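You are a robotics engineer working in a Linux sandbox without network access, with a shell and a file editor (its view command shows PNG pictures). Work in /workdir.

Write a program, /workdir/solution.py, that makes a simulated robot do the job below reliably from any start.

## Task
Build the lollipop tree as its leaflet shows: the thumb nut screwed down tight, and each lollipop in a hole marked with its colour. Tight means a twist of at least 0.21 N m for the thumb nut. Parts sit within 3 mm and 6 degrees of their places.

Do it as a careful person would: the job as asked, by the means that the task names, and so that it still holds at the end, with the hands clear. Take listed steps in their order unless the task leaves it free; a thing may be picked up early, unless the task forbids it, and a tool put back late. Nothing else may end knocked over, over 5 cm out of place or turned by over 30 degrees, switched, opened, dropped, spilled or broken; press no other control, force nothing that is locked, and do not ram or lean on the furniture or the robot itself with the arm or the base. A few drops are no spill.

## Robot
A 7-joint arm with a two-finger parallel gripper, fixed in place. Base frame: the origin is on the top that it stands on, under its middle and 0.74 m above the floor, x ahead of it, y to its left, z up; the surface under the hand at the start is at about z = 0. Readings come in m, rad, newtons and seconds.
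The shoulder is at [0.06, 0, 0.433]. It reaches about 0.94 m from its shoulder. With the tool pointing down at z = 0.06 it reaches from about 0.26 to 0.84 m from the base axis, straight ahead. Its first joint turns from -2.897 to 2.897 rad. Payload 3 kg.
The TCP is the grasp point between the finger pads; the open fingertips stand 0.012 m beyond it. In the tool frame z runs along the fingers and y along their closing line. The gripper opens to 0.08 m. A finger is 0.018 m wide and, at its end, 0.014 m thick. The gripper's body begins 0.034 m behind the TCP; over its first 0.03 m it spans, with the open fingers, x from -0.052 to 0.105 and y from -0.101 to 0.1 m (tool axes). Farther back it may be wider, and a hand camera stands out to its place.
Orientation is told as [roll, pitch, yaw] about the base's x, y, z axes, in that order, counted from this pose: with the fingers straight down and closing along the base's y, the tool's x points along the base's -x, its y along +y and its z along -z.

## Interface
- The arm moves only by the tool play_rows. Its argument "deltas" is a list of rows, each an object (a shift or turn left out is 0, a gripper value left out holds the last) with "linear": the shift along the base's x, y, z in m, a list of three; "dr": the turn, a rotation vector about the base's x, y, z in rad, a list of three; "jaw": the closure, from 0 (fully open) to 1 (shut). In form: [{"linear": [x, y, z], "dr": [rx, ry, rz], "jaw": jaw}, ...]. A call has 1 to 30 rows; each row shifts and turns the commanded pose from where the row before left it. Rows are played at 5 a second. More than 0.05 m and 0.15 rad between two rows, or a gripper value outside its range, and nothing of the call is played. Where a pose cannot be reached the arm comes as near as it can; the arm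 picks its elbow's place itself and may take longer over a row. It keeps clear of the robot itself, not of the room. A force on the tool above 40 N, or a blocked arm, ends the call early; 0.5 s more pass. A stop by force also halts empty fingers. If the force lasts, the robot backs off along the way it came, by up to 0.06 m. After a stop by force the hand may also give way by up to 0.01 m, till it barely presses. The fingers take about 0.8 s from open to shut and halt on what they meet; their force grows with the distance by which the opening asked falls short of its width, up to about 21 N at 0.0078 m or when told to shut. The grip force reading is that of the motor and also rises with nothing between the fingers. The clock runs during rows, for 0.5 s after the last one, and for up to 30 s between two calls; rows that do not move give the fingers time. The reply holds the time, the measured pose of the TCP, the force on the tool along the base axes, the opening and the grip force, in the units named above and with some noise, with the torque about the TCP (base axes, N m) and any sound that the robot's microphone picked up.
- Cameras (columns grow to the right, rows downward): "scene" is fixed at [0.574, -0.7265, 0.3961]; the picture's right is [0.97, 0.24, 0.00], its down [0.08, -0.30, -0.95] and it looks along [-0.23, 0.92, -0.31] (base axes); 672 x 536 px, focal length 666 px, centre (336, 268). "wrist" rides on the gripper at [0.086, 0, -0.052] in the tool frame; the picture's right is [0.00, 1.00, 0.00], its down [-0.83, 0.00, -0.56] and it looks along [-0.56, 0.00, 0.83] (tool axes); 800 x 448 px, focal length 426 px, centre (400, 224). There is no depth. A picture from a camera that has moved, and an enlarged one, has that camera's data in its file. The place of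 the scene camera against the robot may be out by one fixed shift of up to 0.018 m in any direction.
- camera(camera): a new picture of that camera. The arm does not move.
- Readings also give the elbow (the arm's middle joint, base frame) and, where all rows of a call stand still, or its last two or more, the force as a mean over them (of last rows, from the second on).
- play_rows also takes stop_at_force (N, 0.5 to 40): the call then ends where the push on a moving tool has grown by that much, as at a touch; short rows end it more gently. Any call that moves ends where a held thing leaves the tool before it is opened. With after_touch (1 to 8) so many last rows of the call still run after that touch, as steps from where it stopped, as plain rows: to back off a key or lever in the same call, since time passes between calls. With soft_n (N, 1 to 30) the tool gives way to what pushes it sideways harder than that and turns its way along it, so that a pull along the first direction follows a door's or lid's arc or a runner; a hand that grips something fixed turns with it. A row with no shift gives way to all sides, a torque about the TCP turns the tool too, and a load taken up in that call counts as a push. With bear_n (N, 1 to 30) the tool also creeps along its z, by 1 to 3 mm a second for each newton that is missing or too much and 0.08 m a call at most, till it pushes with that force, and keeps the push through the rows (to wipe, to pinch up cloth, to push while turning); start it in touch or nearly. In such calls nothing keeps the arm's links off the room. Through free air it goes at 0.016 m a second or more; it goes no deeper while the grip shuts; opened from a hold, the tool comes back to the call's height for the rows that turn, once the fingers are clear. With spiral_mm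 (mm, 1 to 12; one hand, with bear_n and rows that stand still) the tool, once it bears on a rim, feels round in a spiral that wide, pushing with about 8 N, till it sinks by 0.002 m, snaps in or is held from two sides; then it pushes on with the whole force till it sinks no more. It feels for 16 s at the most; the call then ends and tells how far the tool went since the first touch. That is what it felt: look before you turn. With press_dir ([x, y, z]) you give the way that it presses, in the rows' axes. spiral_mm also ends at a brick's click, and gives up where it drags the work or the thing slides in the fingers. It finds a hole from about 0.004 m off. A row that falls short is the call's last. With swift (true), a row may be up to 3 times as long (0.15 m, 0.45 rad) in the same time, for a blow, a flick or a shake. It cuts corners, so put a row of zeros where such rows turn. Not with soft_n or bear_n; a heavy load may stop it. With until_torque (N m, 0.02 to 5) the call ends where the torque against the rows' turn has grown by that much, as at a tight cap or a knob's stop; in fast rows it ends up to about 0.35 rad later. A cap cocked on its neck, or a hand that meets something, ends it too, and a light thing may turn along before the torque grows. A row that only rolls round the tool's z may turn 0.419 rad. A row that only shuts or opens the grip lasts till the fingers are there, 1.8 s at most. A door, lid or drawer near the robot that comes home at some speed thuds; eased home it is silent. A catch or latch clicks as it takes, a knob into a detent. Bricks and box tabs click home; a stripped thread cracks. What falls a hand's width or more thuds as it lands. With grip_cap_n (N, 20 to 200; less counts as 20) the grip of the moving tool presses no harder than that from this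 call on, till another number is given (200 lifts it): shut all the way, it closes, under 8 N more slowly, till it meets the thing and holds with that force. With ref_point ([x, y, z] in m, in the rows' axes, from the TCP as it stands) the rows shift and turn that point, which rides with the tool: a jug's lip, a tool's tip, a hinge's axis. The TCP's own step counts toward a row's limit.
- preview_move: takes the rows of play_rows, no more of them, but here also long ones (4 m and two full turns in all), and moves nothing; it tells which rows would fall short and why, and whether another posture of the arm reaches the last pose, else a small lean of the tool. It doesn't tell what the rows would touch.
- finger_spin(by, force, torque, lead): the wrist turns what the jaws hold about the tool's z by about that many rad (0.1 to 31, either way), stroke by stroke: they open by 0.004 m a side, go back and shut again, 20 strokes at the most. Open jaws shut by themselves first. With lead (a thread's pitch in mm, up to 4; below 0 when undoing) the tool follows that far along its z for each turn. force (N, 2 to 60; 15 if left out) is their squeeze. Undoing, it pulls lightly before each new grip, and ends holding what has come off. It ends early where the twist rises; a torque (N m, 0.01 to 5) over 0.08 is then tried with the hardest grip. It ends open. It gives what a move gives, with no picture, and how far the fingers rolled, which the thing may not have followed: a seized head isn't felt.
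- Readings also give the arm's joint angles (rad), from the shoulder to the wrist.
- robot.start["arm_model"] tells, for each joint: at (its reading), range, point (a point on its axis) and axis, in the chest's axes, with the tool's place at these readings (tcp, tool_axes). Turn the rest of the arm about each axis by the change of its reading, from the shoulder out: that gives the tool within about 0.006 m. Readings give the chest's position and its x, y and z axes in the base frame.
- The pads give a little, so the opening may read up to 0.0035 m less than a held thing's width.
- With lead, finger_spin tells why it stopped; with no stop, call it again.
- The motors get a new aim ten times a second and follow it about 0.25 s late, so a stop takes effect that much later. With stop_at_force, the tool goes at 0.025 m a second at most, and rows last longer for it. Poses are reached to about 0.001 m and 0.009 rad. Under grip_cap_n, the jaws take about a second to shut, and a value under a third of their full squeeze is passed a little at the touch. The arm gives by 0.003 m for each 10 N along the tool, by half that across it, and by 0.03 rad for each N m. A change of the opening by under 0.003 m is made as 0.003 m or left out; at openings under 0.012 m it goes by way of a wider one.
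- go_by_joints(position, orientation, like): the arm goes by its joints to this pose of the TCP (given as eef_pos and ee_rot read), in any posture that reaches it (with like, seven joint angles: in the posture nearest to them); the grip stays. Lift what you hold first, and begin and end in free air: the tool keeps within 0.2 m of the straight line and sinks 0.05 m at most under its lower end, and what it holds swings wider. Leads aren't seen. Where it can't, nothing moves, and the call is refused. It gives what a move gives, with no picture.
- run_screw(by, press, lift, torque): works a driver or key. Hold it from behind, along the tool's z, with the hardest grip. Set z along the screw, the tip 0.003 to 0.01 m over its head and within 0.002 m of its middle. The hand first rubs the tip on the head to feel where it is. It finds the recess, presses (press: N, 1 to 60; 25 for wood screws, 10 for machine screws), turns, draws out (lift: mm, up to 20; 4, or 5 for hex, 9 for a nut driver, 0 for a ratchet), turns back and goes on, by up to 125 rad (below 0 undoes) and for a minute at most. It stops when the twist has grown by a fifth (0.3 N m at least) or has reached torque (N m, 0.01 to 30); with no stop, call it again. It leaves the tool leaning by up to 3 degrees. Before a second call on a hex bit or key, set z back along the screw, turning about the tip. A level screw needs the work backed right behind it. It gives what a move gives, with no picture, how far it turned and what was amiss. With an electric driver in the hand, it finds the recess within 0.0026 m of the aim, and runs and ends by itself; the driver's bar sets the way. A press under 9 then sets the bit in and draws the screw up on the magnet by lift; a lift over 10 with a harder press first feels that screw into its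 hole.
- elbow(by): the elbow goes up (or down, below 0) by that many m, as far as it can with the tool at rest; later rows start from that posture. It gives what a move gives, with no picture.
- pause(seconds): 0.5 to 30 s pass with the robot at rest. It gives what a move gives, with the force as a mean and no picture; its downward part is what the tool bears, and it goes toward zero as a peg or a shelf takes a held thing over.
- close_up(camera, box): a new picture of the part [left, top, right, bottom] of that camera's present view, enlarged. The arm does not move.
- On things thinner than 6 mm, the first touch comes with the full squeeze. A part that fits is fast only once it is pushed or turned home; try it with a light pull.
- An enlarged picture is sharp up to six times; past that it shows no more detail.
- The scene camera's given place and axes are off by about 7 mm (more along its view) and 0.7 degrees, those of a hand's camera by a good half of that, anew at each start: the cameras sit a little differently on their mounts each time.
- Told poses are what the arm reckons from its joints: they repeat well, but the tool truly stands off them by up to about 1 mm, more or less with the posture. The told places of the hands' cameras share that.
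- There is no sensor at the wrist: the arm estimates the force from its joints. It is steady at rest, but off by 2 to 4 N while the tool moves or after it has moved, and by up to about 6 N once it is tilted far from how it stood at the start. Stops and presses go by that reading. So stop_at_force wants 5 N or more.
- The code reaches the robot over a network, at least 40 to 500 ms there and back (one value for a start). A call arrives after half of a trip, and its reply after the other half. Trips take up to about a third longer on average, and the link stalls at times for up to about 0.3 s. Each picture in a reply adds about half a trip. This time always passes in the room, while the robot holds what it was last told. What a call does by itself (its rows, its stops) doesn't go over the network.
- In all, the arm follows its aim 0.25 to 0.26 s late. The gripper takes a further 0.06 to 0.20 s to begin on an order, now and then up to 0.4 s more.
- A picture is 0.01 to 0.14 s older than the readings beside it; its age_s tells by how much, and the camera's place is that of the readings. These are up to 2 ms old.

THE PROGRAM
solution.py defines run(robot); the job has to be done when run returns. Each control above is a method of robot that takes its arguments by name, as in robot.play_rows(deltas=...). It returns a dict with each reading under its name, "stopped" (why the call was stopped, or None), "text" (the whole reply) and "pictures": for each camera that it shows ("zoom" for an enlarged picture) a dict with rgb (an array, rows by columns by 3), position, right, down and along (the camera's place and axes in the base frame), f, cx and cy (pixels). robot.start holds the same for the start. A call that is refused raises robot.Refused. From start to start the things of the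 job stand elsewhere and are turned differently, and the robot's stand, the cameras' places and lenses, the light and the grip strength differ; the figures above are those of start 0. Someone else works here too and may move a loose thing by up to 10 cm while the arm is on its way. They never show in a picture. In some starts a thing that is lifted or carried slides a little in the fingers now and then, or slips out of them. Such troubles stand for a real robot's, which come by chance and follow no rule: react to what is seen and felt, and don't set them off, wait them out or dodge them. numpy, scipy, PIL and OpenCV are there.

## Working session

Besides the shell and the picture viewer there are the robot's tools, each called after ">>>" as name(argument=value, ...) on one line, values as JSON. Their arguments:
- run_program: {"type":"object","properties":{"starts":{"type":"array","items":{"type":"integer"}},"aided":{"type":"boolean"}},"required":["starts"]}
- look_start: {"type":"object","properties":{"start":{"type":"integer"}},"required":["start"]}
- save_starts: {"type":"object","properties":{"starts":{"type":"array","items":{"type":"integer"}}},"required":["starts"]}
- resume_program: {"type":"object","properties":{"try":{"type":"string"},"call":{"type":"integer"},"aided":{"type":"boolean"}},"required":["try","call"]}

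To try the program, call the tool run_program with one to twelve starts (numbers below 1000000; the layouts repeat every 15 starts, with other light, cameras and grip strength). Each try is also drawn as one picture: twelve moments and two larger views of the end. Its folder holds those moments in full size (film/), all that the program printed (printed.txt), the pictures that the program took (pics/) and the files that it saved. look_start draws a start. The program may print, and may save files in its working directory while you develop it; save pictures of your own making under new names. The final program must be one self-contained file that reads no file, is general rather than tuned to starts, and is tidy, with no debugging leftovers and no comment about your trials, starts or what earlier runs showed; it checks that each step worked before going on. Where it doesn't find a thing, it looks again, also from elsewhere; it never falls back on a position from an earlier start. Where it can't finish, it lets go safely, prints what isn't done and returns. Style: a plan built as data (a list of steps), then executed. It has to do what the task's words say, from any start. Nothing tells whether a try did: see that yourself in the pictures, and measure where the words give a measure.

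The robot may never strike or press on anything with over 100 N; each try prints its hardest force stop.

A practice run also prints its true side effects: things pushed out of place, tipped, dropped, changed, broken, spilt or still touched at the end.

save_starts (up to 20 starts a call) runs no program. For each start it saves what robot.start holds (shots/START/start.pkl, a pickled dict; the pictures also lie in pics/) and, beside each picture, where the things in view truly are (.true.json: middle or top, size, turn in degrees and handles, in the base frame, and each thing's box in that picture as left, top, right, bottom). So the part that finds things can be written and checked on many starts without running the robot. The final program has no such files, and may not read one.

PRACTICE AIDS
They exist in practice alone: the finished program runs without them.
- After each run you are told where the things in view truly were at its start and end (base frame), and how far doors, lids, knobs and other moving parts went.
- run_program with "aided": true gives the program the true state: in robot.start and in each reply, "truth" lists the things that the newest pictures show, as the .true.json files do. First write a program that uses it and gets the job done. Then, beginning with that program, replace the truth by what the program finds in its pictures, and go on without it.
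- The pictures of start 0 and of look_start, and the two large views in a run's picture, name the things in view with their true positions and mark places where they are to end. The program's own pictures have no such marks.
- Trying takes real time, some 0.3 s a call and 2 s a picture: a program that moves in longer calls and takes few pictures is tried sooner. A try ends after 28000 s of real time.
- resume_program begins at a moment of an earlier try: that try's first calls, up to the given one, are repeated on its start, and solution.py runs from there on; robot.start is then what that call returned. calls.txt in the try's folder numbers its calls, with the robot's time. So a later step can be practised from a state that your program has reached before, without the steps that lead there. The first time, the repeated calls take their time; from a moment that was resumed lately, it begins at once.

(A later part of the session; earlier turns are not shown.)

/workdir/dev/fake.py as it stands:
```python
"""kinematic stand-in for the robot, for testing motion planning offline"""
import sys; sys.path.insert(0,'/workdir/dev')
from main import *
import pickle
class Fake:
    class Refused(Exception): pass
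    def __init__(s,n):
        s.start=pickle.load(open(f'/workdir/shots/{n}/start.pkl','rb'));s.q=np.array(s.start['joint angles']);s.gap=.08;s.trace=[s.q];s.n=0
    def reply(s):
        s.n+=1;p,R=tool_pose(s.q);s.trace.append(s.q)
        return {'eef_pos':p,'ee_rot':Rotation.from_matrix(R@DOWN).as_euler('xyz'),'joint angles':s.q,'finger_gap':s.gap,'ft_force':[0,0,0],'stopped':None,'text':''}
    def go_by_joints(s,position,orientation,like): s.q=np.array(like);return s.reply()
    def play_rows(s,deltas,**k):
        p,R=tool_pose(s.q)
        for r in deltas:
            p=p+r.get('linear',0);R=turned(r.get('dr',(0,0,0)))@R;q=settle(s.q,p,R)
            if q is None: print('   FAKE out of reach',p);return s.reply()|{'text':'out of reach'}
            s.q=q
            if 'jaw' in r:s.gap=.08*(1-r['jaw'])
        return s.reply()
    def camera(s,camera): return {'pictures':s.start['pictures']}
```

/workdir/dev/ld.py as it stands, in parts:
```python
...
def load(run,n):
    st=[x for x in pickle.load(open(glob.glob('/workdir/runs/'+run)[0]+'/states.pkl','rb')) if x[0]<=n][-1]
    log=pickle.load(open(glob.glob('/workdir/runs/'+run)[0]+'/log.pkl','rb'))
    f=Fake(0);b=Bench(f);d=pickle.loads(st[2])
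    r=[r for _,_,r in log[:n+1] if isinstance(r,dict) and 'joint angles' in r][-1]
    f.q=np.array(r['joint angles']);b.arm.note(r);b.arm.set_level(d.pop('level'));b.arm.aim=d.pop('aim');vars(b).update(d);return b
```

```bash
cd /workdir/dev; cat ../src/f_find.py; ls ../runs/041_start109 ../runs/041_start109/* | head -30
```

```text
# ---------------------------------------------------------------- finding things

CELL, CLEAR_STICK = 0.003, 0.9
LEVELS = np.array([0, FOOT_THICKNESS, DISC_THICKNESS, BLOCK_HEIGHT,
                   *(kind.seat + DISC_THICKNESS for kind in TIERS.values())])  # on which the nut can lie
RESTING_LEANS = 0, 50, 90, 134, 180  # of the nut, in degrees
STATIONS = np.concatenate([[0.017, 0.022], np.linspace(0.031, STICK_REACH - 0.0015, 12),
                           STICK_REACH + np.array([0.003, 0.006])])


class TopView:
    """The bench as seen from above, put together from several views."""

    def __init__(self, views, leaflet, fixtures):
        self.views, (self.origin, self.yaw), self.maps = views, leaflet, {}
        across, ahead = np.meshgrid(np.arange(-BENCH_SIDE, BENCH_SIDE, CELL), np.arange(-0.68, SHEET_DEPTH, CELL))
        self.cells = self.origin + np.stack([across, ahead, 0 * ahead], -1) @ rz(self.yaw).T
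        coarse, self.weights = self.cells[::8, ::8] + 0.02 * UP, []
        for view in views:
            clear = np.float32(~fixtures.hides(view.eye, coarse)) * (0.4 / norm(coarse - view.eye)) ** 3
            self.weights.append(cv2.resize(clear, self.cells.shape[1::-1]) * view.shows(self.cells))

    def map(self, colour, z):
        """From 1 where all views show the colour at that height to -1 where none does; 0 where unseen."""
        if (colour, z) not in self.maps:
            votes = sum(weight * (2 * view.at(colour, view.project(self.cells + z * UP)) - 1)
                        for view, weight in zip(self.views, self.weights))
            self.maps[colour, z] = np.float32(votes / (sum(self.weights) + 0.03))
        return self.maps[colour, z]

    def match(self, patterns, z, size, angles):
        """The best place and axes for patterns (colour, signed distance from its patches), and its score."""
        span_ = CELL * np.arange(-int(size / CELL), int(size / CELL) + 1)
        points, best = np.stack(np.meshgrid(span_, span_, [0]), -1)[:, :, 0], (-1,)
        for angle in angles:
            total = 0
            for colour, distance in patterns:
                gaps = distance(points @ rz(angle))
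                inside, border = gaps < -0.001, (gaps > 0.002) & (gaps < 0.008)
                kernel = np.float32(inside / inside.sum() - border / border.sum())
                total = total + cv2.filter2D(self.map(colour, z), -1, kernel, borderType=cv2.BORDER_CONSTANT)
            cell = np.unravel_index(total.argmax(), total.shape)
            if total[cell] / 2 / len(patterns) > best[0]:
                best = total[cell] / 2 / len(patterns), self.cells[cell], rz(self.yaw + angle)
        return best


def find_foot(top):
    score, place, axes = top.match([("orange", lambda p: norm(p) - FOOT_RADIUS)], 0.012, FOOT_RADIUS + 0.01, [0.0])
    return fit(Foot("foot", place, axes), top.views, FLAT, WIDE) if score > 0.4 else None


def find_tier(top, name, screwed_down=False):
    """A tier by its marks: on the table, in its seat, or else caught on the post or on something low."""
    kind = TIERS[name]

    def marks(colour):
        middles = kind.ring * heading(np.array([angle for c, angle in kind.marks if c == colour]))
        return colour, lambda p: np.abs(norm(p[..., None, :] - middles).min(-1) - 0.007) - 0.004

    patterns, angles = [marks(c) for c in sorted(dict(kind.marks))], np.arange(0, np.pi / 2, 0.004 / kind.ring)
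    searches = ((0, kind.seat), 0.3), ((0, 0.013, BLOCK_HEIGHT, 0.055, kind.seat, POST_SHOULDER), 0.15)
    for heights, least in [((kind.seat,), 0.1)] if screwed_down else searches:
        matches = [(*top.match(patterns, z + DISC_THICKNESS, kind.ring + 0.02, angles), z) for z in heights]
        for score, place, axes, z in sorted(matches, key=lambda match: -match[0]):
            if score > least:
                tier = Tier(name, place + z * UP, axes)
                if not screwed_down:
                    tier = fit(tier, top.views, ANYHOW, WIDE[1:], (0.01, 0.1))
                if z in (0, kind.seat) and abs(tier.place[2] - z) < 0.003 and tier.axes[2, 2] > np.cos(rad(3)):
                    tier = fit(Tier(name, at_height(tier.place, z), rz(tier.yaw)), top.views, FLAT_TURNING)
                if confirmed(tier, top.views, share=0.3):
                    return tier
    return None


def find_block(top, name):
    half = np.array([BLOCK_LENGTH / 2, BLOCK_WIDTHS[name] / 2, 1])
    score, place, axes = top.match([("wood", lambda p: (np.abs(p) - half).max(-1))], BLOCK_HEIGHT, 0.135,
                                   rad(np.arange(0, 180, 3)))
    return fit(Block(name, place, axes), top.views, FLAT_TURNING, WIDE) if score > 0.5 else None


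def round_blobs(view, colour):
    """Middles and radii, in pixels, of the round parts of a colour's patches."""
    mask = np.uint8(view.layer(colour))
    outlines = [c for c in cv2.findContours(mask, cv2.RETR_EXTERNAL, cv2.CHAIN_APPROX_SIMPLE)[0] if len(c) > 6]
    depth = cv2.distanceTransform(cv2.drawContours(mask, outlines, -1, 1, -1), cv2.DIST_L2, 5)
    blobs = []
    while depth.max() > 4 and len(blobs) < 30:
        _, radius, _, middle = cv2.minMaxLoc(depth)
        blobs.append((np.array(middle) + 0.5, radius))
        cv2.circle(depth, middle, int(1.5 * radius), 0, -1)
    return blobs


def ball_votes(views, colour, places, radius):
    """For each view and place, how well a ball shows there (1 at best), or nan where it is out of the picture."""
    ring, votes = circle(1.0, count=12)[:, :2], []
    for view in views:
        pixels = view.project(places)[:, None]
        size = (radius * view.focal / np.maximum(view.depth(places), 0.02))[:, None, None]
        inside, outside = (view.at(colour, pixels + share * size * ring).mean(1) for share in (0.75, 1.4))
        votes.append(np.where(view.shows(places), inside - outside, np.nan))
    return np.array(votes)


def find_balls(views, colour, radius, room, heights):
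    """Middles of balls of a colour, the surest first."""
    found = []
    for view in views:
        for pixel, size in round_blobs(view, colour):
            places = view.on_level(pixel, heights)
            ratio = size * view.depth(places) / (radius * view.focal)
            places = places[(ratio > 0.72) & (ratio < 1.25) & (room.solid_distance(places) > radius - 0.006)]
            if len(places):
                votes = ball_votes(views, colour, places, radius)
                total = np.nansum(np.maximum(votes - 0.3, -0.15), 0) - 2 * places[:, 2]
                found.append((total.max(), places[total.argmax()]))
    kept = []
    for total, place in sorted(found, key=lambda f: -f[0]):
        if total > 0.25 and all(norm(place - other) > 1.5 * radius for other in kept):
            kept.append(place)
    return kept


def middle_hue(place, views, radius):
    hues = [view.at("hsv", view.project(place + circle(radius, count=12)))
            for view in views if view.shows(place)] + [np.zeros((0, 3))]
    hues = np.vstack(hues)
    hues = hues[(hues[:, 1] > 0.5) & (np.abs(hues[:, 0] - 45) < 15), 0]
    return np.median(hues) if len(hues) else 0.0


def find_nut(views, room, foot):
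    """The nut: on the stud, or else on the table or on another part, where it is taken to be upright."""
    nuts = [fit(Nut("nut", at_height(foot.place, NUT_SEAT + 0.004), np.eye(3)), views, (2,), WIDE[1:])] if foot else []
    nuts += [fit(Nut("nut", place - NUT_MIDDLE * UP, np.eye(3)), views, FLAT)
             for place in find_balls(views, "amber", NUT_RADIUS, room, LEVELS + NUT_MIDDLE)]
    return next((nut for nut in nuts if confirmed(nut, views, room, share=0.4)
                 and 30 < middle_hue(nut.middle, views, 0.006) < 43), None)


def nut_votes(view, nut):
    """How closely a view shows the nut's outlines, allowing for a small error of the camera."""
    _, slopes, offsets = edge_offsets(view, fit(nut, [view], FREE, FINE[1:], (0.0005, 0)), 0.0015)
    return (np.exp(-(np.nan_to_num(offsets / norm(slopes), nan=1) / 0.0006) ** 2) - 0.4).sum()


def find_lean(views, nut):
    """The nut as it lies, from enlarged pictures."""
    nuts = [fit(start, views, ANYHOW, NEAR, (0.002, 0.3)) for start in nut.taken_as(WholeNut).leaning(RESTING_LEANS)]
    best = max(nuts, key=lambda fitted: sum(nut_votes(view, fitted) for view in views))
    if not confirmed(best, views, share=0.4):
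        raise Trouble("the nut is not where it was")
    nut = best.taken_as(Nut).pointing(UP if best.upright else best.axes[:, 2])
    return nut.resting_on(at_height(best.middle, LEVELS[np.abs(LEVELS + NUT_MIDDLE - best.middle[2]).argmin()]))


def find_stance(views, lollipop, block):
    """A lollipop that stands in a block, and the way from the sunk part of its stick to the nearest hole."""
    block = fit(block, views, FLAT_TURNING, NEAR, (0.002, 0.02))
    head = fit(lollipop, views, FREE).taken_as(WholeLollipop)
    seen = max((fit(head.pointing(stick), views, ANYHOW, NEAR, (0.002, 0.06)) for stick in (head.stick, -UP)),
               key=lambda fitted: sum(support(fitted, view, reach=0.0005)[0] for view in views))
    if not confirmed(seen.taken_as(Lollipop), views):
        raise Trouble(f"the {lollipop.title} is not where it was")
    return seen.taken_as(Lollipop), min((block.holes() - seen.shank) * (1, 1, 0), key=norm)


def sideways(pixels):
    """For lines of pixels, the direction across each."""
    return (unit(pixels[:, -1] - pixels[:, 0] + 1e-9) @ [[0, 1], [-1, 0]])[:, None]


def stick_votes(view, lollipop, sticks, hidden):
    """For each direction, how well the view shows a wrapper's twist and then a white stick that way."""
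    points = lollipop.place + STATIONS[:, None] * sticks[:, None]
    pixels = view.project(points)
    scale = view.focal / np.maximum(view.depth(points), 0.02)
    side = sideways(pixels) * scale[..., None]
    left, a, b, right = (view.at("tone", pixels + across * side) for across in (-0.0036, -0.0007, 0.0007, 0.0036))
    middle = (a + b) / 2
    lighter = middle.min(-1) - np.maximum(left.min(-1), right.min(-1))
    unlike = np.minimum(norm(middle - left), norm(middle - right)) - 0.5 * norm(left - right) - np.ptp(middle, axis=-1)
    ridge = np.tanh(np.maximum(lighter, 0.35 * unlike) / 0.15).clip(0)
    twist = view.at(lollipop.name, pixels[:, :2]) - 0.5
    past_head = norm(pixels - view.project(lollipop.place)) > (HEAD_RADIUS + 0.002) * scale
    votes = np.hstack([3 * twist, ridge[:, 2:-2] - 0.15, -ridge[:, -2:]])
    return (votes * (past_head & ~hidden & (view.at("open", pixels) > 0.99))).sum(1) / 15


def directions(count):
    k = np.arange(count) + 0.5
    z = 1 - 2 * k / count
    return np.sqrt(1 - z * z)[:, None] * heading(k * np.pi * (3 - np.sqrt(5))) + z[:, None] * UP


def best_direction(score, sticks):
    for keep, spread in ((10, 0.025), (4, 0.01), (2, 0.004)):
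        sticks = sticks[np.argsort(-score(sticks))[:keep]]
        sticks = unit(np.vstack([sticks] + [sticks + size * spread * offset
                                            for size in (0.5, 1.2) for offset in directions(14)]))
    return sticks[score(sticks).argmax()]


def find_stick(lollipop, views, room):
    """The lollipop with its stick turned as the views show it and as it can rest."""
    views = sorted((v for v in views if v.shows(lollipop.place)), key=lambda v: norm(v.eye - lollipop.place))[:6]
    room = room.around(lollipop.place, 0.1)
    aloft = min(lollipop.place[2], room.solid_distance(lollipop.place)) > HEAD_RADIUS + 0.02

    def score(sticks):
        tips = lollipop.place + STICK_REACH * sticks
        inside = room.solid_distance(lollipop.place + STATIONS[:, None] * sticks[:, None]) < -0.002
        resting = 3 * (sticks[:, 2] < -0.99) if aloft else np.exp(-((tips[:, 2] - STICK_RADIUS) / 0.002) ** 2)
        return (sum(stick_votes(view, lollipop, sticks, inside) for view in views) + 0.1 * resting
                - 2 * (tips[:, 2] < -0.001) - 0.5 * inside[:, :7].any(1))

    drop = np.clip((lollipop.place[2] - STICK_RADIUS) / STICK_REACH, -1, 1)
    to_table = circle(np.sqrt(1 - drop ** 2), -drop, 240)
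    return lollipop.pointing(best_direction(score, np.vstack([directions(2500), to_table])))


def same_head(head, other, views):
    """Whether a head is another one over again, be it at a wrong distance from the camera."""
    offset = other.place - head.place
    sights = [unit(head.place - view.eye) for view in views if view.shows(head.place)]
    return norm(offset) < 0.02 or (head.name == other.name and all(norm(np.cross(s, offset)) < 0.008 for s in sights))


def find_heads(views, room, known=()):
    """The heads of the lollipops, other than those already known."""
    found = list(known)
    for colour in LOLLIPOP_COLOURS:
        for place in find_balls(views, colour, HEAD_RADIUS, room, np.arange(HEAD_HEIGHT, 0.2, 0.004)):
            head = fit(Lollipop(colour, place, np.eye(3)), views, FREE)
            if head.place[2] < HEAD_HEIGHT + 0.004:
                head = fit(replace(head, place=at_height(head.place, HEAD_HEIGHT)), views, FLAT)
            if (not any(same_head(head, other, views) for other in found) and confirmed(head, views, room)
                    and room.solid_distance(head.place) > HEAD_RADIUS / 2
                    and (colour != "yellow" or middle_hue(head.place, views, 0.005) > 43)):
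                found.append(head)
    return found[len(known):]


def standing(colour, hole):
    return Lollipop(colour, hole + (STICK_REACH - HOLE_DEPTH) * UP, DOWN)


def seated_in(hole, head):
    """The lollipop standing in the hole, if its head is where it then would be."""
    reach = hole - HOLE_DEPTH * UP - head.place
    fits = norm(reach[:2]) < 0.01 and abs(norm(reach) - STICK_REACH) < 0.005 and reach[2] < 0
    return head.pointing(unit(reach)) if fits else None


def find_planted(views, room, colour, hole):
    head = fit(standing(colour, hole), views, FLAT, WIDE[1:], (0.004, 0))
    return seated_in(hole, head) if confirmed(head, views, room, share=0.33) else None


def find_things(views, leaflet, screwed_down):
    """Everything on the bench that the views show; under the tight nut the tiers stand as one."""
    room = leaflet_shape(*leaflet) + STAND
    top = TopView(views, leaflet, room)
    large = find_tier(top, "large tier", screwed_down)
    if screwed_down:
        small = large and Tier("small tier", at_height(large.place, TIERS["small tier"].seat), large.axes)
    else:
        small = find_tier(top, "small tier")
    hidden = large is not None and large.place[2] == large.kind.seat
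    foot = Foot("foot", at_height(large.place, 0), large.axes) if hidden else find_foot(top)
    things = [t for t in (foot, large, small, *(find_block(top, name) for name in BLOCK_WIDTHS)) if t]
    room = sum((thing.shape() for thing in things), room)
    marks = [mark for tier in (large, small) if tier for mark in tier.holes()]
    planted = list(filter(None, (find_planted(views, room, *mark) for mark in marks if screwed_down)))
    for head in find_heads(views, room, planted):
        seated = (seated_in(hole, head) for _, hole in marks)
        things.append(next(filter(None, seated), None) or find_stick(head, views, room))
    return things + planted + list(filter(None, [find_nut(views, room, foot)]))


def calibrate_on_bench(camera, views, leaflet):
    """Calibrates the camera, first roughly on the big things and then on the marks and the heads."""
    camera.seat_on(views)
    for finely in (False, True):
        room = leaflet_shape(*leaflet) + STAND
        top = TopView(views, leaflet, room)
        things = [t for t in (find_foot(top), *(find_block(top, name) for name in BLOCK_WIDTHS)) if t]
        if finely:
            tiers = [t for t in (find_tier(top, name) for name in TIERS) if t]
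            things = tiers + find_heads(views, sum((thing.shape() for thing in things + tiers), room))
        calibrate(camera, [(t, FREE if t.place[2] > 0.02 else t.slides) for t in things], views,
                  (0.003, 0.002, 0.0015) if finely else (0.02, 0.012, 0.006, 0.003))
        leaflet = find_leaflet(views, leaflet)
    return leaflet


def find_post(view, foot):
    """The square post, from an enlarged picture from above."""
    posts = [fit(Post("post", foot.place, rz(yaw)), [view], FLAT_TURNING, (0.003, 0.0015, 0.0007, 0.0004))
             for yaw in rad([0, 22.5, 45, 67.5])]
    post = max(posts, key=lambda p: support(p, view, reach=0.0003)[0])
    found, due = support(post, view, reach=0.0003)
    if found < max(20, 0.6 * due):
        raise Trouble("the post's square is not clear")
    return post


def held_stick_votes(view, tones, lollipop, sticks):
    """For each direction, how well a near view shows the two sides of a stick that ends where it should."""
    stations = np.concatenate([np.linspace(0.034, STICK_REACH - 0.005, 14),
                               STICK_REACH + 0.001 * np.array([-3.1, -2.3, -1.5, -0.7, 0.0, 1.1, 1.7, 2.4])])
    points = lollipop.place + stations[:, None] * sticks[:, None]
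    pixels = view.project(points)
    side = sideways(pixels) * view.focal / view.depth(points)[..., None]
    left, a, middle, b, right = (lookup(tones, pixels + d * side) for d in (-0.0028, -0.001, 0, 0.001, 0.0028))
    sides = (np.tanh(norm(left - a) / 0.12) + np.tanh(norm(right - b) / 0.12)) / 2
    core = (a + 2 * middle + b) / 4
    ridge, steps = norm(core - left) + norm(core - right) - norm(left - right), norm(np.diff(core, axis=1))
    inside, beyond = ridge[:, 15:19].min(1), ridge[:, 19:].mean(1)
    ending = (inside - beyond) / (inside + 2 * beyond + 0.04)
    evenness = (steps[:, 18] - steps[:, 10:17].max(1)) / (steps[:, 10:19].max(1) + 0.04)
    return sides[:, :18].mean(1) + 0.35 * ending + 0.25 * evenness


def find_held_lollipop(views, held):
    """The lollipop between the fingers, measured afresh as far as the views show it; poses are in the tool's frame."""
    view, (place, axes) = views[-1], views[-1].hand
    expected = found = held.moved(place, axes).taken_as(WrappedHead)
    across = unit(np.cross(expected.place - view.eye, axes[:, 1]))
    pitch, skew = grid(rad(np.arange(-30, 31, 0.75)), rad(np.arange(-14, 14.1, 0.5)))

    def votes(sticks):
        return np.mean([held_stick_votes(view, other.layer("tone"), head, sticks) for other in views], 0)

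    def score(sticks):
        moved = norm(view.ray(view.project(head.place + STICK_REACH * sticks)) - unit(expected.tip - view.eye))
        return votes(sticks) + 0.12 * np.exp(-(moved / 0.006) ** 2) - 0.8 * norm(sticks - expected.stick)

    for _ in range(2):
        head = expected.pointing(found.stick)
        slide = max(np.arange(-0.012, 0.0121, 0.001),
                    key=lambda d: support(head.shifted(d * across), view, reach=0.001)[0] - 500 * abs(d))
        head = fit(head.shifted(slide * across), [view], FREE, FINE, (0.0005, 0))
        stick = best_direction(score, axes @ ry(pitch) @ rz(skew) @ held.stick)
        clear = votes(stick[None])[0] > CLEAR_STICK
        found = head.pointing(stick if clear else expected.stick)
    if not confirmed(found, [view], share=0.3):
        raise Trouble("the lollipop is not between the fingers")
    if clear:
        found = fit(found.taken_as(WholeLollipop), [view], ANYHOW, (0.0004,), (0.0002, 0.01))
    return found.taken_as(Lollipop).seen_from(place, axes)
../runs/041_start109/calls.txt
../runs/041_start109/film.png
../runs/041_start109/log.pkl
../runs/041_start109/printed.txt
../runs/041_start109/solution.py
../runs/041_start109/states.pkl

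../runs/041_start109:
calls.txt
film
film.png
log.pkl
pics
printed.txt
solution.py
states.pkl

../runs/041_start109/film:
00_0s.png
01_47s.png
02_120s.png
03_173s.png
04_277s.png
05_435s.png
06_754s.png
07_995s.png
08_1281s.png
09_1505s.png
10_1859s.png
11_2200s.png
```

```bash
cd /workdir/dev; cat ../src/e_things.py
```

```text
# ---------------------------------------------------------------- the things

FLAT, FLAT_TURNING, FREE, UPRIGHT, ANYHOW = (0, 1), (0, 1, 5), (0, 1, 2), (0, 1, 2, 5), (0, 1, 2, 3, 4, 5)


def circle(radius, z=0.0, count=32):
    return radius * heading(np.linspace(0, 2 * np.pi, count, endpoint=False)) + z * UP


@dataclass(eq=False)
class Thing:
    """A rigid thing: its pose, the convex patches of colour that it shows, and the room that it takes."""
    name: str
    place: np.ndarray
    axes: np.ndarray
    slides = FLAT  # the ways in which a picture can show it to have moved on the table
    radius = 0.047  # of the patch of table that it needs

    @property
    def title(self):
        return self.name

    @property
    def yaw(self):
        return bearing(self.axes[:, 0])

    def world(self, points):
        return self.place + points @ self.axes.T

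    def moved(self, place, axes):
        """The thing after a change of frame."""
        return replace(self, place=place + axes @ self.place, axes=axes @ self.axes)

    def seen_from(self, place, axes):
        return self.moved(-place @ axes, axes.T)

    def shifted(self, shift):
        return replace(self, place=self.place + shift)

    def pointing(self, axis):
        return replace(self, axes=rz(bearing(axis)) @ ry(np.arccos(np.clip(axis[2], -1, 1))))

    def taken_as(self, kind):
        return kind(self.name, self.place, self.axes)

    def drum(self, radius, bottom, top):
        return self.place[0], self.place[1], radius, self.place[2] + bottom, self.place[2] + top

    def rings(self, *rings):
        """Rings of balls round its axis, each given by its height, its radius and the balls' radius."""
        return np.vstack([balls_at(self.world(circle(radius, z, int(radius / 0.0019) + 1)), size)
                          for z, radius, size in rings])

    def outlines(self, view):
        return [(colour, *outline(view, points)) for colour, points in self.patches(view)
                if view.depth(points).min() > 0.02]


class Post(Thing):
    """The square post with its stud, by itself."""

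    def patches(self, view):
        return [("not any orange", self.world(circle(POST_SIDE / np.sqrt(2), POST_SHOULDER, 4) @ rz(np.pi / 4)))]

    def shape(self):
        return Shape(drums=[self.drum(0.01, 0, NUT_SEAT), self.drum(0.004, 0, STUD_TOP)],
                     balls=self.rings((STUD_TOP - 0.003, 0, 0.005),
                                      *((z, 0, 0.01) for z in np.arange(POST_SHOULDER, 0.04, -0.014))))


class Foot(Post):
    radius = FOOT_RADIUS

    def patches(self, view):
        rim = np.vstack([circle(FOOT_RADIUS, z, 40) for z in (0.001, FOOT_THICKNESS - 0.004)])
        return [("orange", self.world(rim))]

    def shape(self):
        drums = [self.drum(FOOT_RADIUS, 0, FOOT_THICKNESS), self.drum(COLLAR_RADIUS, 0, COLLAR_TOP)]
        rim = self.rings((FOOT_THICKNESS - 0.003, FOOT_RADIUS - 0.003, 0.003))
        return super().shape() + Shape(drums=drums, balls=rim)


class Tier(Thing):
    slides = FLAT_TURNING

    @property
    def kind(self):
        return TIERS[self.name]

    @property
    def radius(self):
        return self.kind.radius

    def holes(self):
        return [(colour, self.world(self.kind.ring * heading(angle) + DISC_THICKNESS * UP))
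                for colour, angle in self.kind.marks]

    def patches(self, view):
        return [(colour, hole + circle(MARK_RADIUS, count=24) @ self.axes.T) for colour, hole in self.holes()]

    def shape(self):
        kind, size = self.kind, DISC_THICKNESS / 4
        balls = self.rings((size, kind.radius - size, 1.3 * size), (3 * size, kind.radius - size, 1.3 * size),
                           (2 * size, 0.55 * kind.radius, 2 * size), (kind.height - 0.003, kind.hub - 0.003, 0.004))
        return Shape(drums=[self.drum(kind.radius, 0, DISC_THICKNESS), self.drum(kind.hub, 0, kind.height)],
                     balls=balls)


class GlossyTier(Tier):
    """A tier from near by and at a slant, where glare may wash its marks out."""

    def patches(self, view):
        return [(f"{colour} tint", points) for colour, points in super().patches(view)]


class WholeTier(GlossyTier):
    """A tier in the hand, where the rim of its disc can be measured too."""

    def patches(self, view):
        rim = np.vstack([circle(self.kind.radius, z, 30) for z in (0.0005, DISC_THICKNESS)])
        return super().patches(view) + [("tone", self.world(rim))]


class Nut(Thing):
    """Its place is the mouth of its bore, and its z runs to its closed top."""

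    @property
    def middle(self):
        return self.world(NUT_MIDDLE * UP)

    @property
    def hull(self):
        return self.world(np.vstack([circle(*ring, 24) for ring in NUT_PROFILE]))

    @property
    def upright(self):
        return self.axes[2, 2] > np.cos(rad(20))

    def resting_on(self, spot):
        return self.shifted(spot - at_height(self.middle, self.hull[:, 2].min()))

    def leaning(self, leans):
        """The nut on the same spot, leaning by each of the angles (degrees) to all sides."""
        spot = at_height(self.middle, self.hull[:, 2].min())
        return [replace(self, axes=rz(way) @ ry(rad(lean))).resting_on(spot)
                for lean in leans for way in spins(45 if lean % 180 else 360)]

    def patches(self, view):
        return [("amber", self.hull)]

    def shape(self):
        return Shape(balls=balls_at(self.middle, NUT_RADIUS))


class WholeNut(Nut):
    """The nut in an enlarged picture, where its bore shows too if it faces the camera."""

    def patches(self, view):
        facing = unit(self.place - view.eye) @ self.axes[:, 2] > 0.3
        return [("yellow tint", self.hull)] + [("shade", self.world(circle(BORE_RADIUS, count=24)))] * int(facing)


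class Block(Thing):
    slides = FLAT_TURNING

    @property
    def box(self):
        half = np.array([BLOCK_LENGTH, BLOCK_WIDTHS[self.name], BLOCK_HEIGHT]) / 2
        return self.place + half[2] * UP, half, self.axes

    def holes(self):
        rows = (np.arange(BLOCK_PITCH / 2 - half, half, BLOCK_PITCH) for half in self.box[1][:2])
        return self.world(np.column_stack(grid(*rows, [BLOCK_HEIGHT])))

    def patches(self, view):
        return [("wood", box_edges(self.box, 1.0))]

    def shape(self):
        edged = Shape.edged(self.box)
        return Shape(edged.boxes, balls=edged.balls[edged.balls[:, 2] > 0.01])


class Lollipop(Thing):
    """Named by its colour; its place is the head's middle and its z runs down the stick."""

    @property
    def title(self):
        return f"{self.name} lollipop"

    @property
    def stick(self):
        return self.axes[:, 2]

    @property
    def tip(self):
        return self.place + STICK_REACH * self.stick

    @property
    def shank(self):
        """The middle of the part of the stick that goes into a hole."""
        return self.tip - 0.011 * self.stick

    @property
    def upright(self):
        return self.stick[2] < -0.75

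    def patches(self, view):
        sight = self.place - view.eye
        shrink = 1 - (HEAD_RADIUS / norm(sight)) ** 2
        rim = circle(HEAD_RADIUS * np.sqrt(max(shrink, 0))) @ (swing(view.axes[:, 2], unit(sight)) @ view.axes).T
        return [(self.name, view.eye + shrink * sight + rim)]

    def shape(self):
        along = np.concatenate([[0, 0.017, 0.0235], np.linspace(0.033, STICK_REACH - STICK_RADIUS, 7)])
        sizes = [BELT_RADIUS, 0.0035, 0.0058] + [STICK_RADIUS] * 7
        return Shape(balls=balls_at(self.place + along[:, None] * self.stick, sizes))


class WrappedHead(Lollipop):
    """A lollipop's head from near by, with the flared twist of its wrapper."""

    def patches(self, view):
        return super().patches(view) + [(self.name, self.world(np.vstack([circle(*ring, 16) for ring in TWIST])))]


class WholeLollipop(WrappedHead):
    """A lollipop from near by, where the sides and the end of its stick can be measured too."""
    slides = FLAT_TURNING

    def outlines(self, view):
        sight = unit(self.tip - view.eye)
        side = unit(np.cross(self.stick, sight))
        front = np.cross(self.stick, side) * np.sign(self.stick @ sight)
        middles = self.place + np.linspace(0.035, STICK_REACH - 0.004, 10)[:, None] * self.stick
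        end = self.tip + STICK_RADIUS * (0.9 * front + np.linspace(-0.45, 0.45, 6)[:, None] * side)
        points = np.vstack([middles + STICK_RADIUS * side, middles - STICK_RADIUS * side, end])
        along = unit(view.project(self.tip) - view.project(middles[0]))
        across = np.array([along[1], -along[0]])
        across *= np.sign(across @ (view.project(self.tip + 0.001 * side) - view.project(self.tip)))
        found = super().outlines(view) + [("tone", points, np.repeat([across, -across, along], [10, 10, 6], 0))]
        beside = [norm(np.cross(unit(p - view.eye), self.place - view.eye)) > 0.95 * HEAD_RADIUS for _, p, _ in found]
        return [(colour, p[shown], normals[shown]) for (colour, p, normals), shown in zip(found, beside) if shown.any()]


# ---------------------------------------------------------------- fitting things to their outlines

WIDE, NEAR, FINE = (0.01, 0.006, 0.003, 0.0015), (0.004, 0.0025, 0.0015, 0.001), (0.0015, 0.001, 0.0007)


def outline(view, points):
    """Points round the outline of a convex patch, and the outward direction of each in the picture."""
    pixels, count = view.project(points), max(len(points), 40 * (len(points) < 16))
    corners = cv2.convexHull(np.float32(pixels), returnPoints=False).ravel()
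    corners = np.append(corners, corners[0])
    sides = np.diff(pixels[corners], axis=0)
    walked = np.concatenate([[0], np.cumsum(norm(sides) + 1e-9)])
    where = np.interp((np.arange(count) + 0.5) / count * walked[-1], walked, np.arange(len(walked)))
    k, share = where.astype(int), (where % 1)[:, None]
    return (points[corners[k]] * (1 - share) + points[corners[k + 1]] * share,
            unit(sides[k] @ [[0, -1], [1, 0]] + 1e-12))


def edge_offsets(view, thing, reach):
    """Where the thing's outline should be, the pixels it moves per metre, and how far off it is (nan: not there)."""
    found = [np.zeros((0, 7))]
    for colour, points, normals in thing.outlines(view):
        pixels, depths = view.project(points), np.maximum(view.depth(points), 0.02)
        width = max(1.5, reach * view.focal / depths.mean())
        step = max(0.5, width / 16)
        offsets = step * np.arange(-int(width / step) - 4, int(width / step) + 5)
        line = pixels[:, None] + offsets[:, None] * normals[:, None]
        summed = np.cumsum(view.at(colour, line), 1)
        inner, outer = (summed[:, 4:-4] - summed[:, :-8]) / 4, (summed[:, 8:] - summed[:, 4:-4]) / 4
        contrast = norm(inner - outer) if colour == "tone" else inner - outer
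        rows, best = np.arange(len(line)), (contrast * (1 - 0.3 * np.abs(offsets[4:-4]) / width)).argmax(1)
        graded = colour == "tone" or colour in TINTS
        edge = offsets[4:-4][best] + step * (0.5 if graded else 4 * (inner + outer)[rows, best] - 3.5)
        edge[contrast[rows, best] < (0.07 if graded else 0.6)] = np.nan
        local = np.column_stack([normals * view.focal, -((pixels - view.centre) * normals).sum(1)])
        near = pixels[:, None] + np.array([-2, 0, 2])[:, None] * normals[:, None]
        visible = (view.at("open", near).min(1) > 0.99) & (view.at("open", line[rows, best + 8]) > 0.99)
        found.append(np.column_stack([points, local @ view.axes.T / depths[:, None], edge])[visible])
    found = np.vstack(found)
    return found[:, :3], found[:, 3:6], found[:, 6]


def edge_equations(view, thing, reach):
    """For each edge found: how a shift, a turn and a swelling of the thing move it, its offset and its scale."""
    points, slopes, offsets = edge_offsets(view, thing, reach)
    points, slopes, offsets = (a[np.isfinite(offsets)] for a in (points, slopes, offsets))
    return (np.column_stack([slopes, np.cross(points - thing.place, slopes), norm(slopes)]), offsets,
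            np.maximum(1.2, 0.5 * reach * norm(slopes)), points)


def robust_solve(matrix, offsets, scales, priors, start):
    """Least squares that ignores offsets far beyond their scale; the priors say how large the unknowns may be."""
    offsets, solution = offsets + matrix @ start, start
    for widen in (4, 3, 2, 1.5, 1, 1):
        weights = np.maximum(0, 1 - ((offsets - matrix @ solution) / (widen * scales)) ** 2) ** 2
        weighted = matrix.T * weights / (0.4 * scales) ** 2
        solution = np.linalg.solve(weighted @ matrix + np.diag(np.asarray(priors) ** -2.0), weighted @ offsets)
    return solution


def nudged(thing, freedoms, amounts):
    change = np.zeros(6)
    change[list(freedoms)] = amounts
    return replace(thing, place=thing.place + change[:3], axes=turned(change[3:]) @ thing.axes)


def fit(thing, views, freedoms, reaches=NEAR, doubt=(0.01, 0.2)):
    """The thing moved, in the given freedoms and by about doubt (metres, radians), onto its outline in the views."""
    priors = np.append(np.repeat(doubt, 3)[list(freedoms)], 0.00025)
    change, fitted = np.zeros(len(priors)), thing
    for reach in reaches:
        matrix, offsets, scales, _ = map(np.concatenate, zip(*(edge_equations(v, fitted, reach) for v in views)))
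        change = robust_solve(matrix[:, [*freedoms, 6]], offsets, scales, priors, np.append(change[:-1], 0))
        fitted = nudged(thing, freedoms, change[:-1])
    return fitted


def support(thing, view, room=None, reach=0.0015):
    """How many points of the thing's outline a view confirms, and how many it ought to show."""
    points, _, offsets = edge_offsets(view, thing, reach)
    if room is not None and len(points):
        offsets = offsets[~room.hides(view.eye, points)]
    return np.array([np.isfinite(offsets).sum(), len(offsets)])


def confirmed(thing, views, room=None, share=0.5, least=12):
    """Whether the views that ought to show the thing do so."""
    counts = sum(support(thing, view, room) for view in views)
    return counts[0] >= max(least, share * counts[1])


def calibrate(camera, things, views, reaches):
    """Finds the camera's errors of mounting and the table's level from things that stood still in the views."""
    for reach in reaches:
        starts = np.cumsum([7 + 3 * len(views)] + [len(freedoms) + 1 for _, freedoms in things])
        equations = []
        for (j, view), (k, (thing, freedoms)) in product(enumerate(views), enumerate(things)):
            matrix, offsets, scales, points = edge_equations(view, thing, reach)
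            block, slopes = np.zeros((len(offsets), starts[-1])), matrix[:, :3]
            block[:, :3] = -slopes @ view.told[1]
            block[:, 3:6] = -np.cross(points - view.eye, slopes) @ view.told[1]
            block[:, 6] = -slopes[:, 2]
            block[:, 7 + 3 * j:10 + 3 * j] = -slopes
            block[:, starts[k]:starts[k + 1]] = matrix[:, [*freedoms, 6]]
            equations.append((block, offsets, scales))
        priors = [0.005] * 3 + [0.01] * 3 + [0.0007] + [0.00025] * 3 * len(views)
        priors += [prior for _, freedoms in things for prior in [0.1] * len(freedoms) + [0.0003]]
        change = robust_solve(*map(np.concatenate, zip(*equations)), priors, np.zeros(starts[-1]))
        camera.shift, camera.turn = camera.shift + change[:3], turned(change[3:6]) @ camera.turn
        camera.level += change[6]
        things = [(nudged(thing, freedoms, change[starts[k]:starts[k + 1] - 1]), freedoms)
                  for k, (thing, freedoms) in enumerate(things)]
```

```bash
cd /workdir/dev; cat ld.py t3.py trace_.py g5.py; ls ../runs/041_start109/pics | head -5;  ls ../shots | tr '\n' ' '
```

```text
import sys; sys.path.insert(0,'/workdir/dev')
from fake import *
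import trace_ as T, glob
def load(run,n):
    st=[x for x in pickle.load(open(glob.glob('/workdir/runs/'+run)[0]+'/states.pkl','rb')) if x[0]<=n][-1]
    log=pickle.load(open(glob.glob('/workdir/runs/'+run)[0]+'/log.pkl','rb'))
    f=Fake(0);b=Bench(f);d=pickle.loads(st[2])
    r=[r for _,_,r in log[:n+1] if isinstance(r,dict) and 'joint angles' in r][-1]
    f.q=np.array(r['joint angles']);b.arm.note(r);b.arm.set_level(d.pop('level'));b.arm.aim=d.pop('aim');vars(b).update(d);return b
from ld import *
from off import sheet
def getview(b,log,n):
    r=[r for _,_,r in log[:n+1] if isinstance(r,dict) and 'joint angles' in r][-1];b.arm.note(r);p=log[n][2]['pictures']
    return View(b.camera,p.get('zoom') or p['wrist'],(b.arm.place,b.arm.axes),b.arm.gap)
def draw(v,*things):
    im=v.rgb[:,:,::-1].copy()
    for t,c in zip(things,((0,255,0),(255,255,0),(255,0,255))):
        for _,pts,_ in t.outlines(v):
            for p in v.project(pts): cv2.circle(im,tuple(int(x) for x in p),1,c,-1)
    return im
def getlog(run): return pickle.load(open('/workdir/runs/'+run+'/log.pkl','rb'))
if __name__=='__main__':
    run='037_start44';log=getlog(run);b=load(run,104);v=getview(b,log,104);l=first(b.in_blocks());w=l.taken_as(WholeLollipop)
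    f=fit(w,[v],FREE,NEAR,(.004,.06));print(T.show(l),T.show(f),support(f,v,b.room(l)+STAND))
    ims=[draw(v,w,f)]
    run='037_start29';log=getlog(run);b=load(run,160);l=first(b.in_blocks())
    ns=[n for n in range(145,161) if log[n][0]=='close_up'];vs=[getview(b,log,n) for n in ns]
    f=fit(fit(l.pointing(-UP),vs,FREE).taken_as(WholeLollipop),vs,ANYHOW,NEAR,(.002,.06));print(T.show(f))
    ims+=[draw(v,l.taken_as(WholeLollipop),f) for v in vs]
    sheet(ims,2)
"""development wrapper: logs calls, prints steps, compares with the truth when aided"""
import sys,time,pickle,traceback,copy; sys.path.insert(0,'/workdir/dev')
import main as M
from main import *
np.set_printoptions(precision=4,suppress=True,linewidth=220)
def desc(v):
    h=v.held;return '%s %s c%.1f gap%d a%d f%d off%s legs%d/%d'%(v.thing.name,v.thing.place,v.cost,v.gap*1e3,np.degrees(np.arctan2(h.axes[0,2],h.axes[2,2])),np.degrees(np.arcsin(h.axes[1,2])),(h.place*1e3).round().astype(int),len(v.empty.shifts)-1,len(v.loaded.shifts)-1)
class Spy:
    def __init__(s,robot,limit):
        s.robot=robot;s.start=robot.start;s.Refused=robot.Refused;s.log=[('start',{},robot.start)];s.n=0;s.limit=limit;s.states=[]
    def __getattr__(s,n):
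        def f(**k):
            s.n+=1
            if s.n>s.limit: raise KeyboardInterrupt('call limit')
            try: r=getattr(s.robot,n)(**k)
            except s.Refused as e:
                print('   #',s.n,n,'REFUSED',e);s.log.append((n,k,str(e)));raise
            s.log.append((n,k,r))
            if 'eef_pos' in r:
                o={a:b for a,b in k.items() if a not in('deltas','like','position','orientation')}
                if 'deltas' in k:o['rows']=len(k['deltas']);o.update({'jaw':round(d['jaw'],2) for d in k['deltas'] if 'jaw' in d})
                extra=[l for l in r['text'].split('\n') if not l.startswith(('chest','elbow','joint','clock','eef_pos','ee_rot','ft_force','moment','finger_gap','grip_force','stops so far','mean force'))]
                print('   #',s.n,n,o,'t%.0f'%r['clock'],np.array(r['eef_pos']),'F',np.round(r['ft_force'],1),'g',r['finger_gap'],' | '.join(extra))
            else: print('   #',s.n,n)
            return r
        return f
def show(x):
    if isinstance(x,tuple): return ' ; '.join(filter(None,map(show,x)))
    if isinstance(x,Visit): return desc(x)
    if isinstance(x,Lollipop): return '%s %s>%s'%(x.name,x.place,x.stick.round(3))
    if isinstance(x,Thing): return '%s %s yaw%.1f tilt%.1f'%(x.name,x.place,np.degrees(x.yaw),np.degrees(np.arccos(min(1,x.axes[2,2]))))
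    if isinstance(x,(str,float,np.floating,bool)): return str(x if not isinstance(x,(float,np.floating)) else round(float(x),4))
    if isinstance(x,np.ndarray) and x.size<8: return str(x)
    return ''
def hook(owner,name,spy,state=False):
    f=getattr(owner,name)
    def w(*a,**k):
        if state and spy.bench is not None:
            b=spy.bench;spy.states.append((spy.n,name,pickle.dumps({key:val for key,val in vars(b).items() if key!='arm'}|{'aim':b.arm.aim,'level':b.arm.level})))
        print('>',name,'@%d'%spy.n,*filter(None,map(show,(*a,*k.values()))));t0=time.process_time()
        r=f(*a,**k);dt=time.process_time()-t0
        if show(r) or dt>3: print('<',name,show(r),'%.1fs'%dt)
        if name=='survey':
            for t in a[0].things: print('     ',show(t))
        return r
    setattr(owner,name,w)
NAMES='find_stance rock find_lean approach take carry press_down let_go put_down shift slide_foot make_room_for better_site measure_post find_post measure_held_tier feel_for_post put_tip_in spin_nut find_held_lollipop pick_for_planting abandon'.split()
def run(robot,limit=1500,resume=None):
    spy=Spy(robot,limit);spy.bench=None;out=sys.stdout;sys.stdout=open('trace.txt','w')
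    for n in NAMES:
        if hasattr(M,n): hook(M,n,spy)
    for n in ('survey','look_again','follow_tree','inspect_nut'): hook(Bench,n,spy)
    def stepper(step):
        def act(b):
            spy.states.append((spy.n,step.goal,pickle.dumps({key:val for key,val in vars(b).items() if key!='arm'}|{'aim':b.arm.aim,'level':b.arm.level})))
            print('=====',step.goal,'@%d'%spy.n)
            try: return step.act(b)
            except Trouble: raise
            except Exception: traceback.print_exc(file=sys.stdout);raise
        return replace(step,act=act)
    M.PLAN[:]=[stepper(s) for s in M.PLAN]
    init=Bench.__init__
    def init2(b,r):
        spy.bench=b
        if resume is None: return init(b,r)
        import glob
        st=[x for x in pickle.load(open(glob.glob('/workdir/runs/'+resume[0])[0]+'/states.pkl','rb')) if x[0]==resume[1]][-1]
        d=pickle.loads(st[2]);b.arm=Arm(r);b.arm.set_level(d.pop('level'));b.arm.aim=d.pop('aim');vars(b).update(d);spy.n=resume[1]
    Bench.__init__=init2
    try: M.run(spy)
    except BaseException: traceback.print_exc(file=sys.stdout)
    finally:
        sys.stdout.close();sys.stdout=out;print(open('trace.txt').read().strip().split('\n')[-1][:300])
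        pickle.dump(spy.log,open('log.pkl','wb'));pickle.dump(spy.states,open('states.pkl','wb'))
import sys; sys.path.insert(0,'/workdir/dev')
from off import *
run=sys.argv[1];cam,V=load_views(run);V={v.n:v for v in V}
ns=[int(a) for a in sys.argv[2:]]
ims=[]
for n in ns:
    im=V[n].rgb[:,:,::-1].copy();cv2.putText(im,str(n),(5,30),0,1,(255,0,255),2);ims.append(im)
sheet(ims,2,scale=.8 if len(ims)>1 else 1)
000_scene.json
000_scene.png
000_wrist.json
000_wrist.png
005_wrist.json
0 1 10 11 12 13 14 2 3 4 5 6 7 8 9 
```

```bash
cd /workdir/dev; export OMP_NUM_THREADS=1 OPENBLAS_NUM_THREADS=1; cat off.py | head -50; cat > c1.py <<'E'
from ld import *
import glob
np.set_printoptions(precision=1,suppress=True,linewidth=200)
for d in sorted(glob.glob('/workdir/runs/0[3-9]*/states.pkl')):
    st=pickle.load(open(d,'rb'))
    if len(st)<2: continue
    try: b=pickle.loads(st[1][2])
    except Exception as e: print(d,e);continue
    c=b['camera'];zs=[t.place[2]*1e3 for t in b['things'] if isinstance(t,(Tier,Lollipop))]
    print(d.split('/')[3],'shift',c.shift*1e3,'turn',Rotation.from_matrix(c.turn).as_rotvec()*1e3,'lev %.1f'%(c.level*1e3),'drift',c.drift*1e3,[round(float(z),1) for z in zs if abs(z-12.9)>.01 and abs(z)>.01])
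E
python3 c1.py
```

```text
import sys; sys.path.insert(0,'/workdir/dev')
from main import *
import pickle,glob,time
np.set_printoptions(precision=4,suppress=True,linewidth=200)
def load_views(run,cam=None):
    L=pickle.load(open(glob.glob(f'/workdir/runs/{run}')[0]+'/log.pkl','rb'));V=[];P=[]
    for i,e in enumerate(L):
        n,k,r=e[:3]
        if not isinstance(r,dict):continue
        if 'eef_pos' in r: st=r
        elif len(e)>3: st=e[3]
        for c,p in (r.get('pictures') or {}).items():
            if c=='wrist' or (c=='zoom' and k.get('camera')=='wrist'):
                hand=np.array(st['eef_pos']),Rotation.from_euler('xyz',st['ee_rot']).as_matrix()@DOWN
                cam=cam or Camera(p,*hand)
                v=View(cam,p,hand,st['finger_gap']);v.kind=c;v.truth=r.get('truth');v.n=i;v.q=np.array(st['joint angles']);V.append(v);P.append(p)
    cam.balance_on(V[1:6])
    return cam,V
def draw(v,pts,col=(255,0,255),im=None,r=1):
    im=v.rgb[:,:,::-1].copy() if im is None else im
    for p in v.project(np.reshape(pts,(-1,3))):
        if abs(p).max()<5000: cv2.circle(im,(int(p[0]*16-8),int(p[1]*16-8)),r*16,col,-1,cv2.LINE_AA,4)
    return im
def sheet(ims,cols,out='/workdir/dev/t.png',scale=1):
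    ims=[cv2.resize(i,None,fx=scale,fy=scale,interpolation=cv2.INTER_AREA) for i in ims]
    ims+= [ims[0]*0]*(-len(ims)%cols)
    cv2.imwrite(out,np.vstack([np.hstack(ims[i:i+cols]) for i in range(0,len(ims),cols)]))
def survey(s): return load_views(f'01[12]_start{s}')
def truths(V):
    T={}
    for v in V:
        for t in v.truth or []: T[(t['name'],tuple(t['centre']))]=t
    return list(T.values())
033_start14 shift [ 0.9 -0.5 -5.3] turn [-4.1  8.9  1.8] lev -1.9 drift [ 0.6  0.4 -0.9] [84.5]
033_start29 shift [-1.6 -2.5 -2.6] turn [ 1.1 -4.5  4.3] lev -0.9 drift [ 1.  -0.3 -1.3] [85.3]
033_start44 shift [ 2.  -1.  -5.9] turn [-3.7  2.1  9.3] lev -0.7 drift [ 0.7 -0.7 -0.8] [84.2]
033_start59 shift [ 0.2 -3.3 -3.5] turn [ 4.8  0.6 -8.6] lev -0.3 drift [ 0.9 -0.3 -1. ] [84.6]
037_start14 shift [ 0.9 -0.6 -5.3] turn [-4.4  9.   1.8] lev -1.9 drift [ 0.5  0.4 -0.8] [85.1]
037_start29 shift [-1.6 -2.6 -2.6] turn [ 1.1 -4.5  4.2] lev -0.9 drift [ 1.  -0.3 -1.4] [85.4]
037_start44 shift [ 2.3 -1.1 -5.7] turn [-3.8  1.4 10. ] lev -0.6 drift [ 0.6 -0.7 -1. ] [84.2]
037_start59 shift [ 0.1 -3.5 -3.4] turn [ 4.9  0.9 -8.9] lev -0.3 drift [ 0.9 -0.1 -1.2] [84.5]
037_start74 shift [ 0.9 -2.3  6.5] turn [-1.5 -4.5  5.4] lev -1.4 drift [ 0.2  0.7 -0.8] [85.4]
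037_start89 shift [0.6 2.3 6.6] turn [4.8 0.5 6.7] lev -1.1 drift [-0.5  1.1 -1.4] [84.9]
039_start62 shift [2.1 4.8 3.2] turn [2.2 4.4 4. ] lev -0.4 drift [ 0.8 -0.7 -0.9] []
039_start63 shift [ 1.8 -4.   3.1] turn [2.6 3.9 4.6] lev -0.5 drift [-0.3 -0.8 -1.2] []
039_start65 shift [ 0.1 -2.3  0.7] turn [-1.8  0.   2.4] lev -0.9 drift [-0.5 -0.9 -1.3] []
039_start67 shift [-2.8  1.9 -0.6] turn [-6.6  1.2  4.6] lev -1.1 drift [-0.   0.9 -0.9] []
039_start68 shift [-0.3  2.3 -5.6] turn [-0.3  4.7  4.4] lev -0.4 drift [-0.7 -0.3 -1. ] []
039_start70 shift [-1.9 -1.6  4.6] turn [ 1.3 -2.7  1.3] lev -1.4 drift [-0.  -0.7 -1.2] []
039_start71 shift [-1.6 -0.8  2.1] turn [ 1.  -1.9  0.3] lev -1.1 drift [ 0.7  0.7 -1.4] [41.6]
040_start76 shift [3.3 3.3 1.1] turn [-1.6 -0.9 -6.6] lev -1.5 drift [ 0.7  0.9 -1.1] []
040_start79 shift [-0.5 -0.1 -3.5] turn [ 1.2  1.4 -4.1] lev -0.9 drift [ 0.4  1.  -1.3] []
040_start81 shift [ 4.8  0.  -5.8] turn [10.2 -0.4 -6.4] lev -2.4 drift [ 0.3 -0.9 -1. ] []
040_start83 shift [-1.   0.6 -9.1] turn [0.3 0.7 2.8] lev -1.0 drift [-0.6 -0.8 -1.1] []
040_start84 shift [ 1.  -4.8  2.1] turn [-3.7 -5.9 -4.1] lev -0.9 drift [ 0.8 -0.5 -1.2] []
040_start87 shift [ 2.2 -1.7  3.7] turn [1.1 4.8 2.7] lev -0.2 drift [-0.  -0.9 -1.2] []
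041_start103 shift [0.2 2.9 5.3] turn [ 1.1 -3.7  1.4] lev -0.8 drift [-1.2  0.3 -1.5] []
041_start109 shift [ 0.  -1.3 -2.6] turn [-1.1 -5.7 -2.8] lev -3.5 drift [-0.7  0.6 -0.6] [-5.2, 20.1, 18.2, 23.7]
041_start119 shift [ 1.7 -0.4 -0.4] turn [ 1.5 -1.9 -2.2] lev -1.6 drift [ 1.   0.9 -1.4] [85.4]
041_start90 shift [-1.1 -1.5  3. ] turn [ 6.3 -6.7 -3. ] lev -0.6 drift [-0.5 -0.7 -0.8] []
041_start94 shift [-1.8  2.1 -2.1] turn [-7.8 -5.4 -2.4] lev -0.3 drift [ 1.2  0.3 -1.3] []
041_start99 shift [-4.5  0.2  5.8] turn [ 5.4  2.9 -0.6] lev -0.9 drift [-0.8 -0.2 -0.7] []
```

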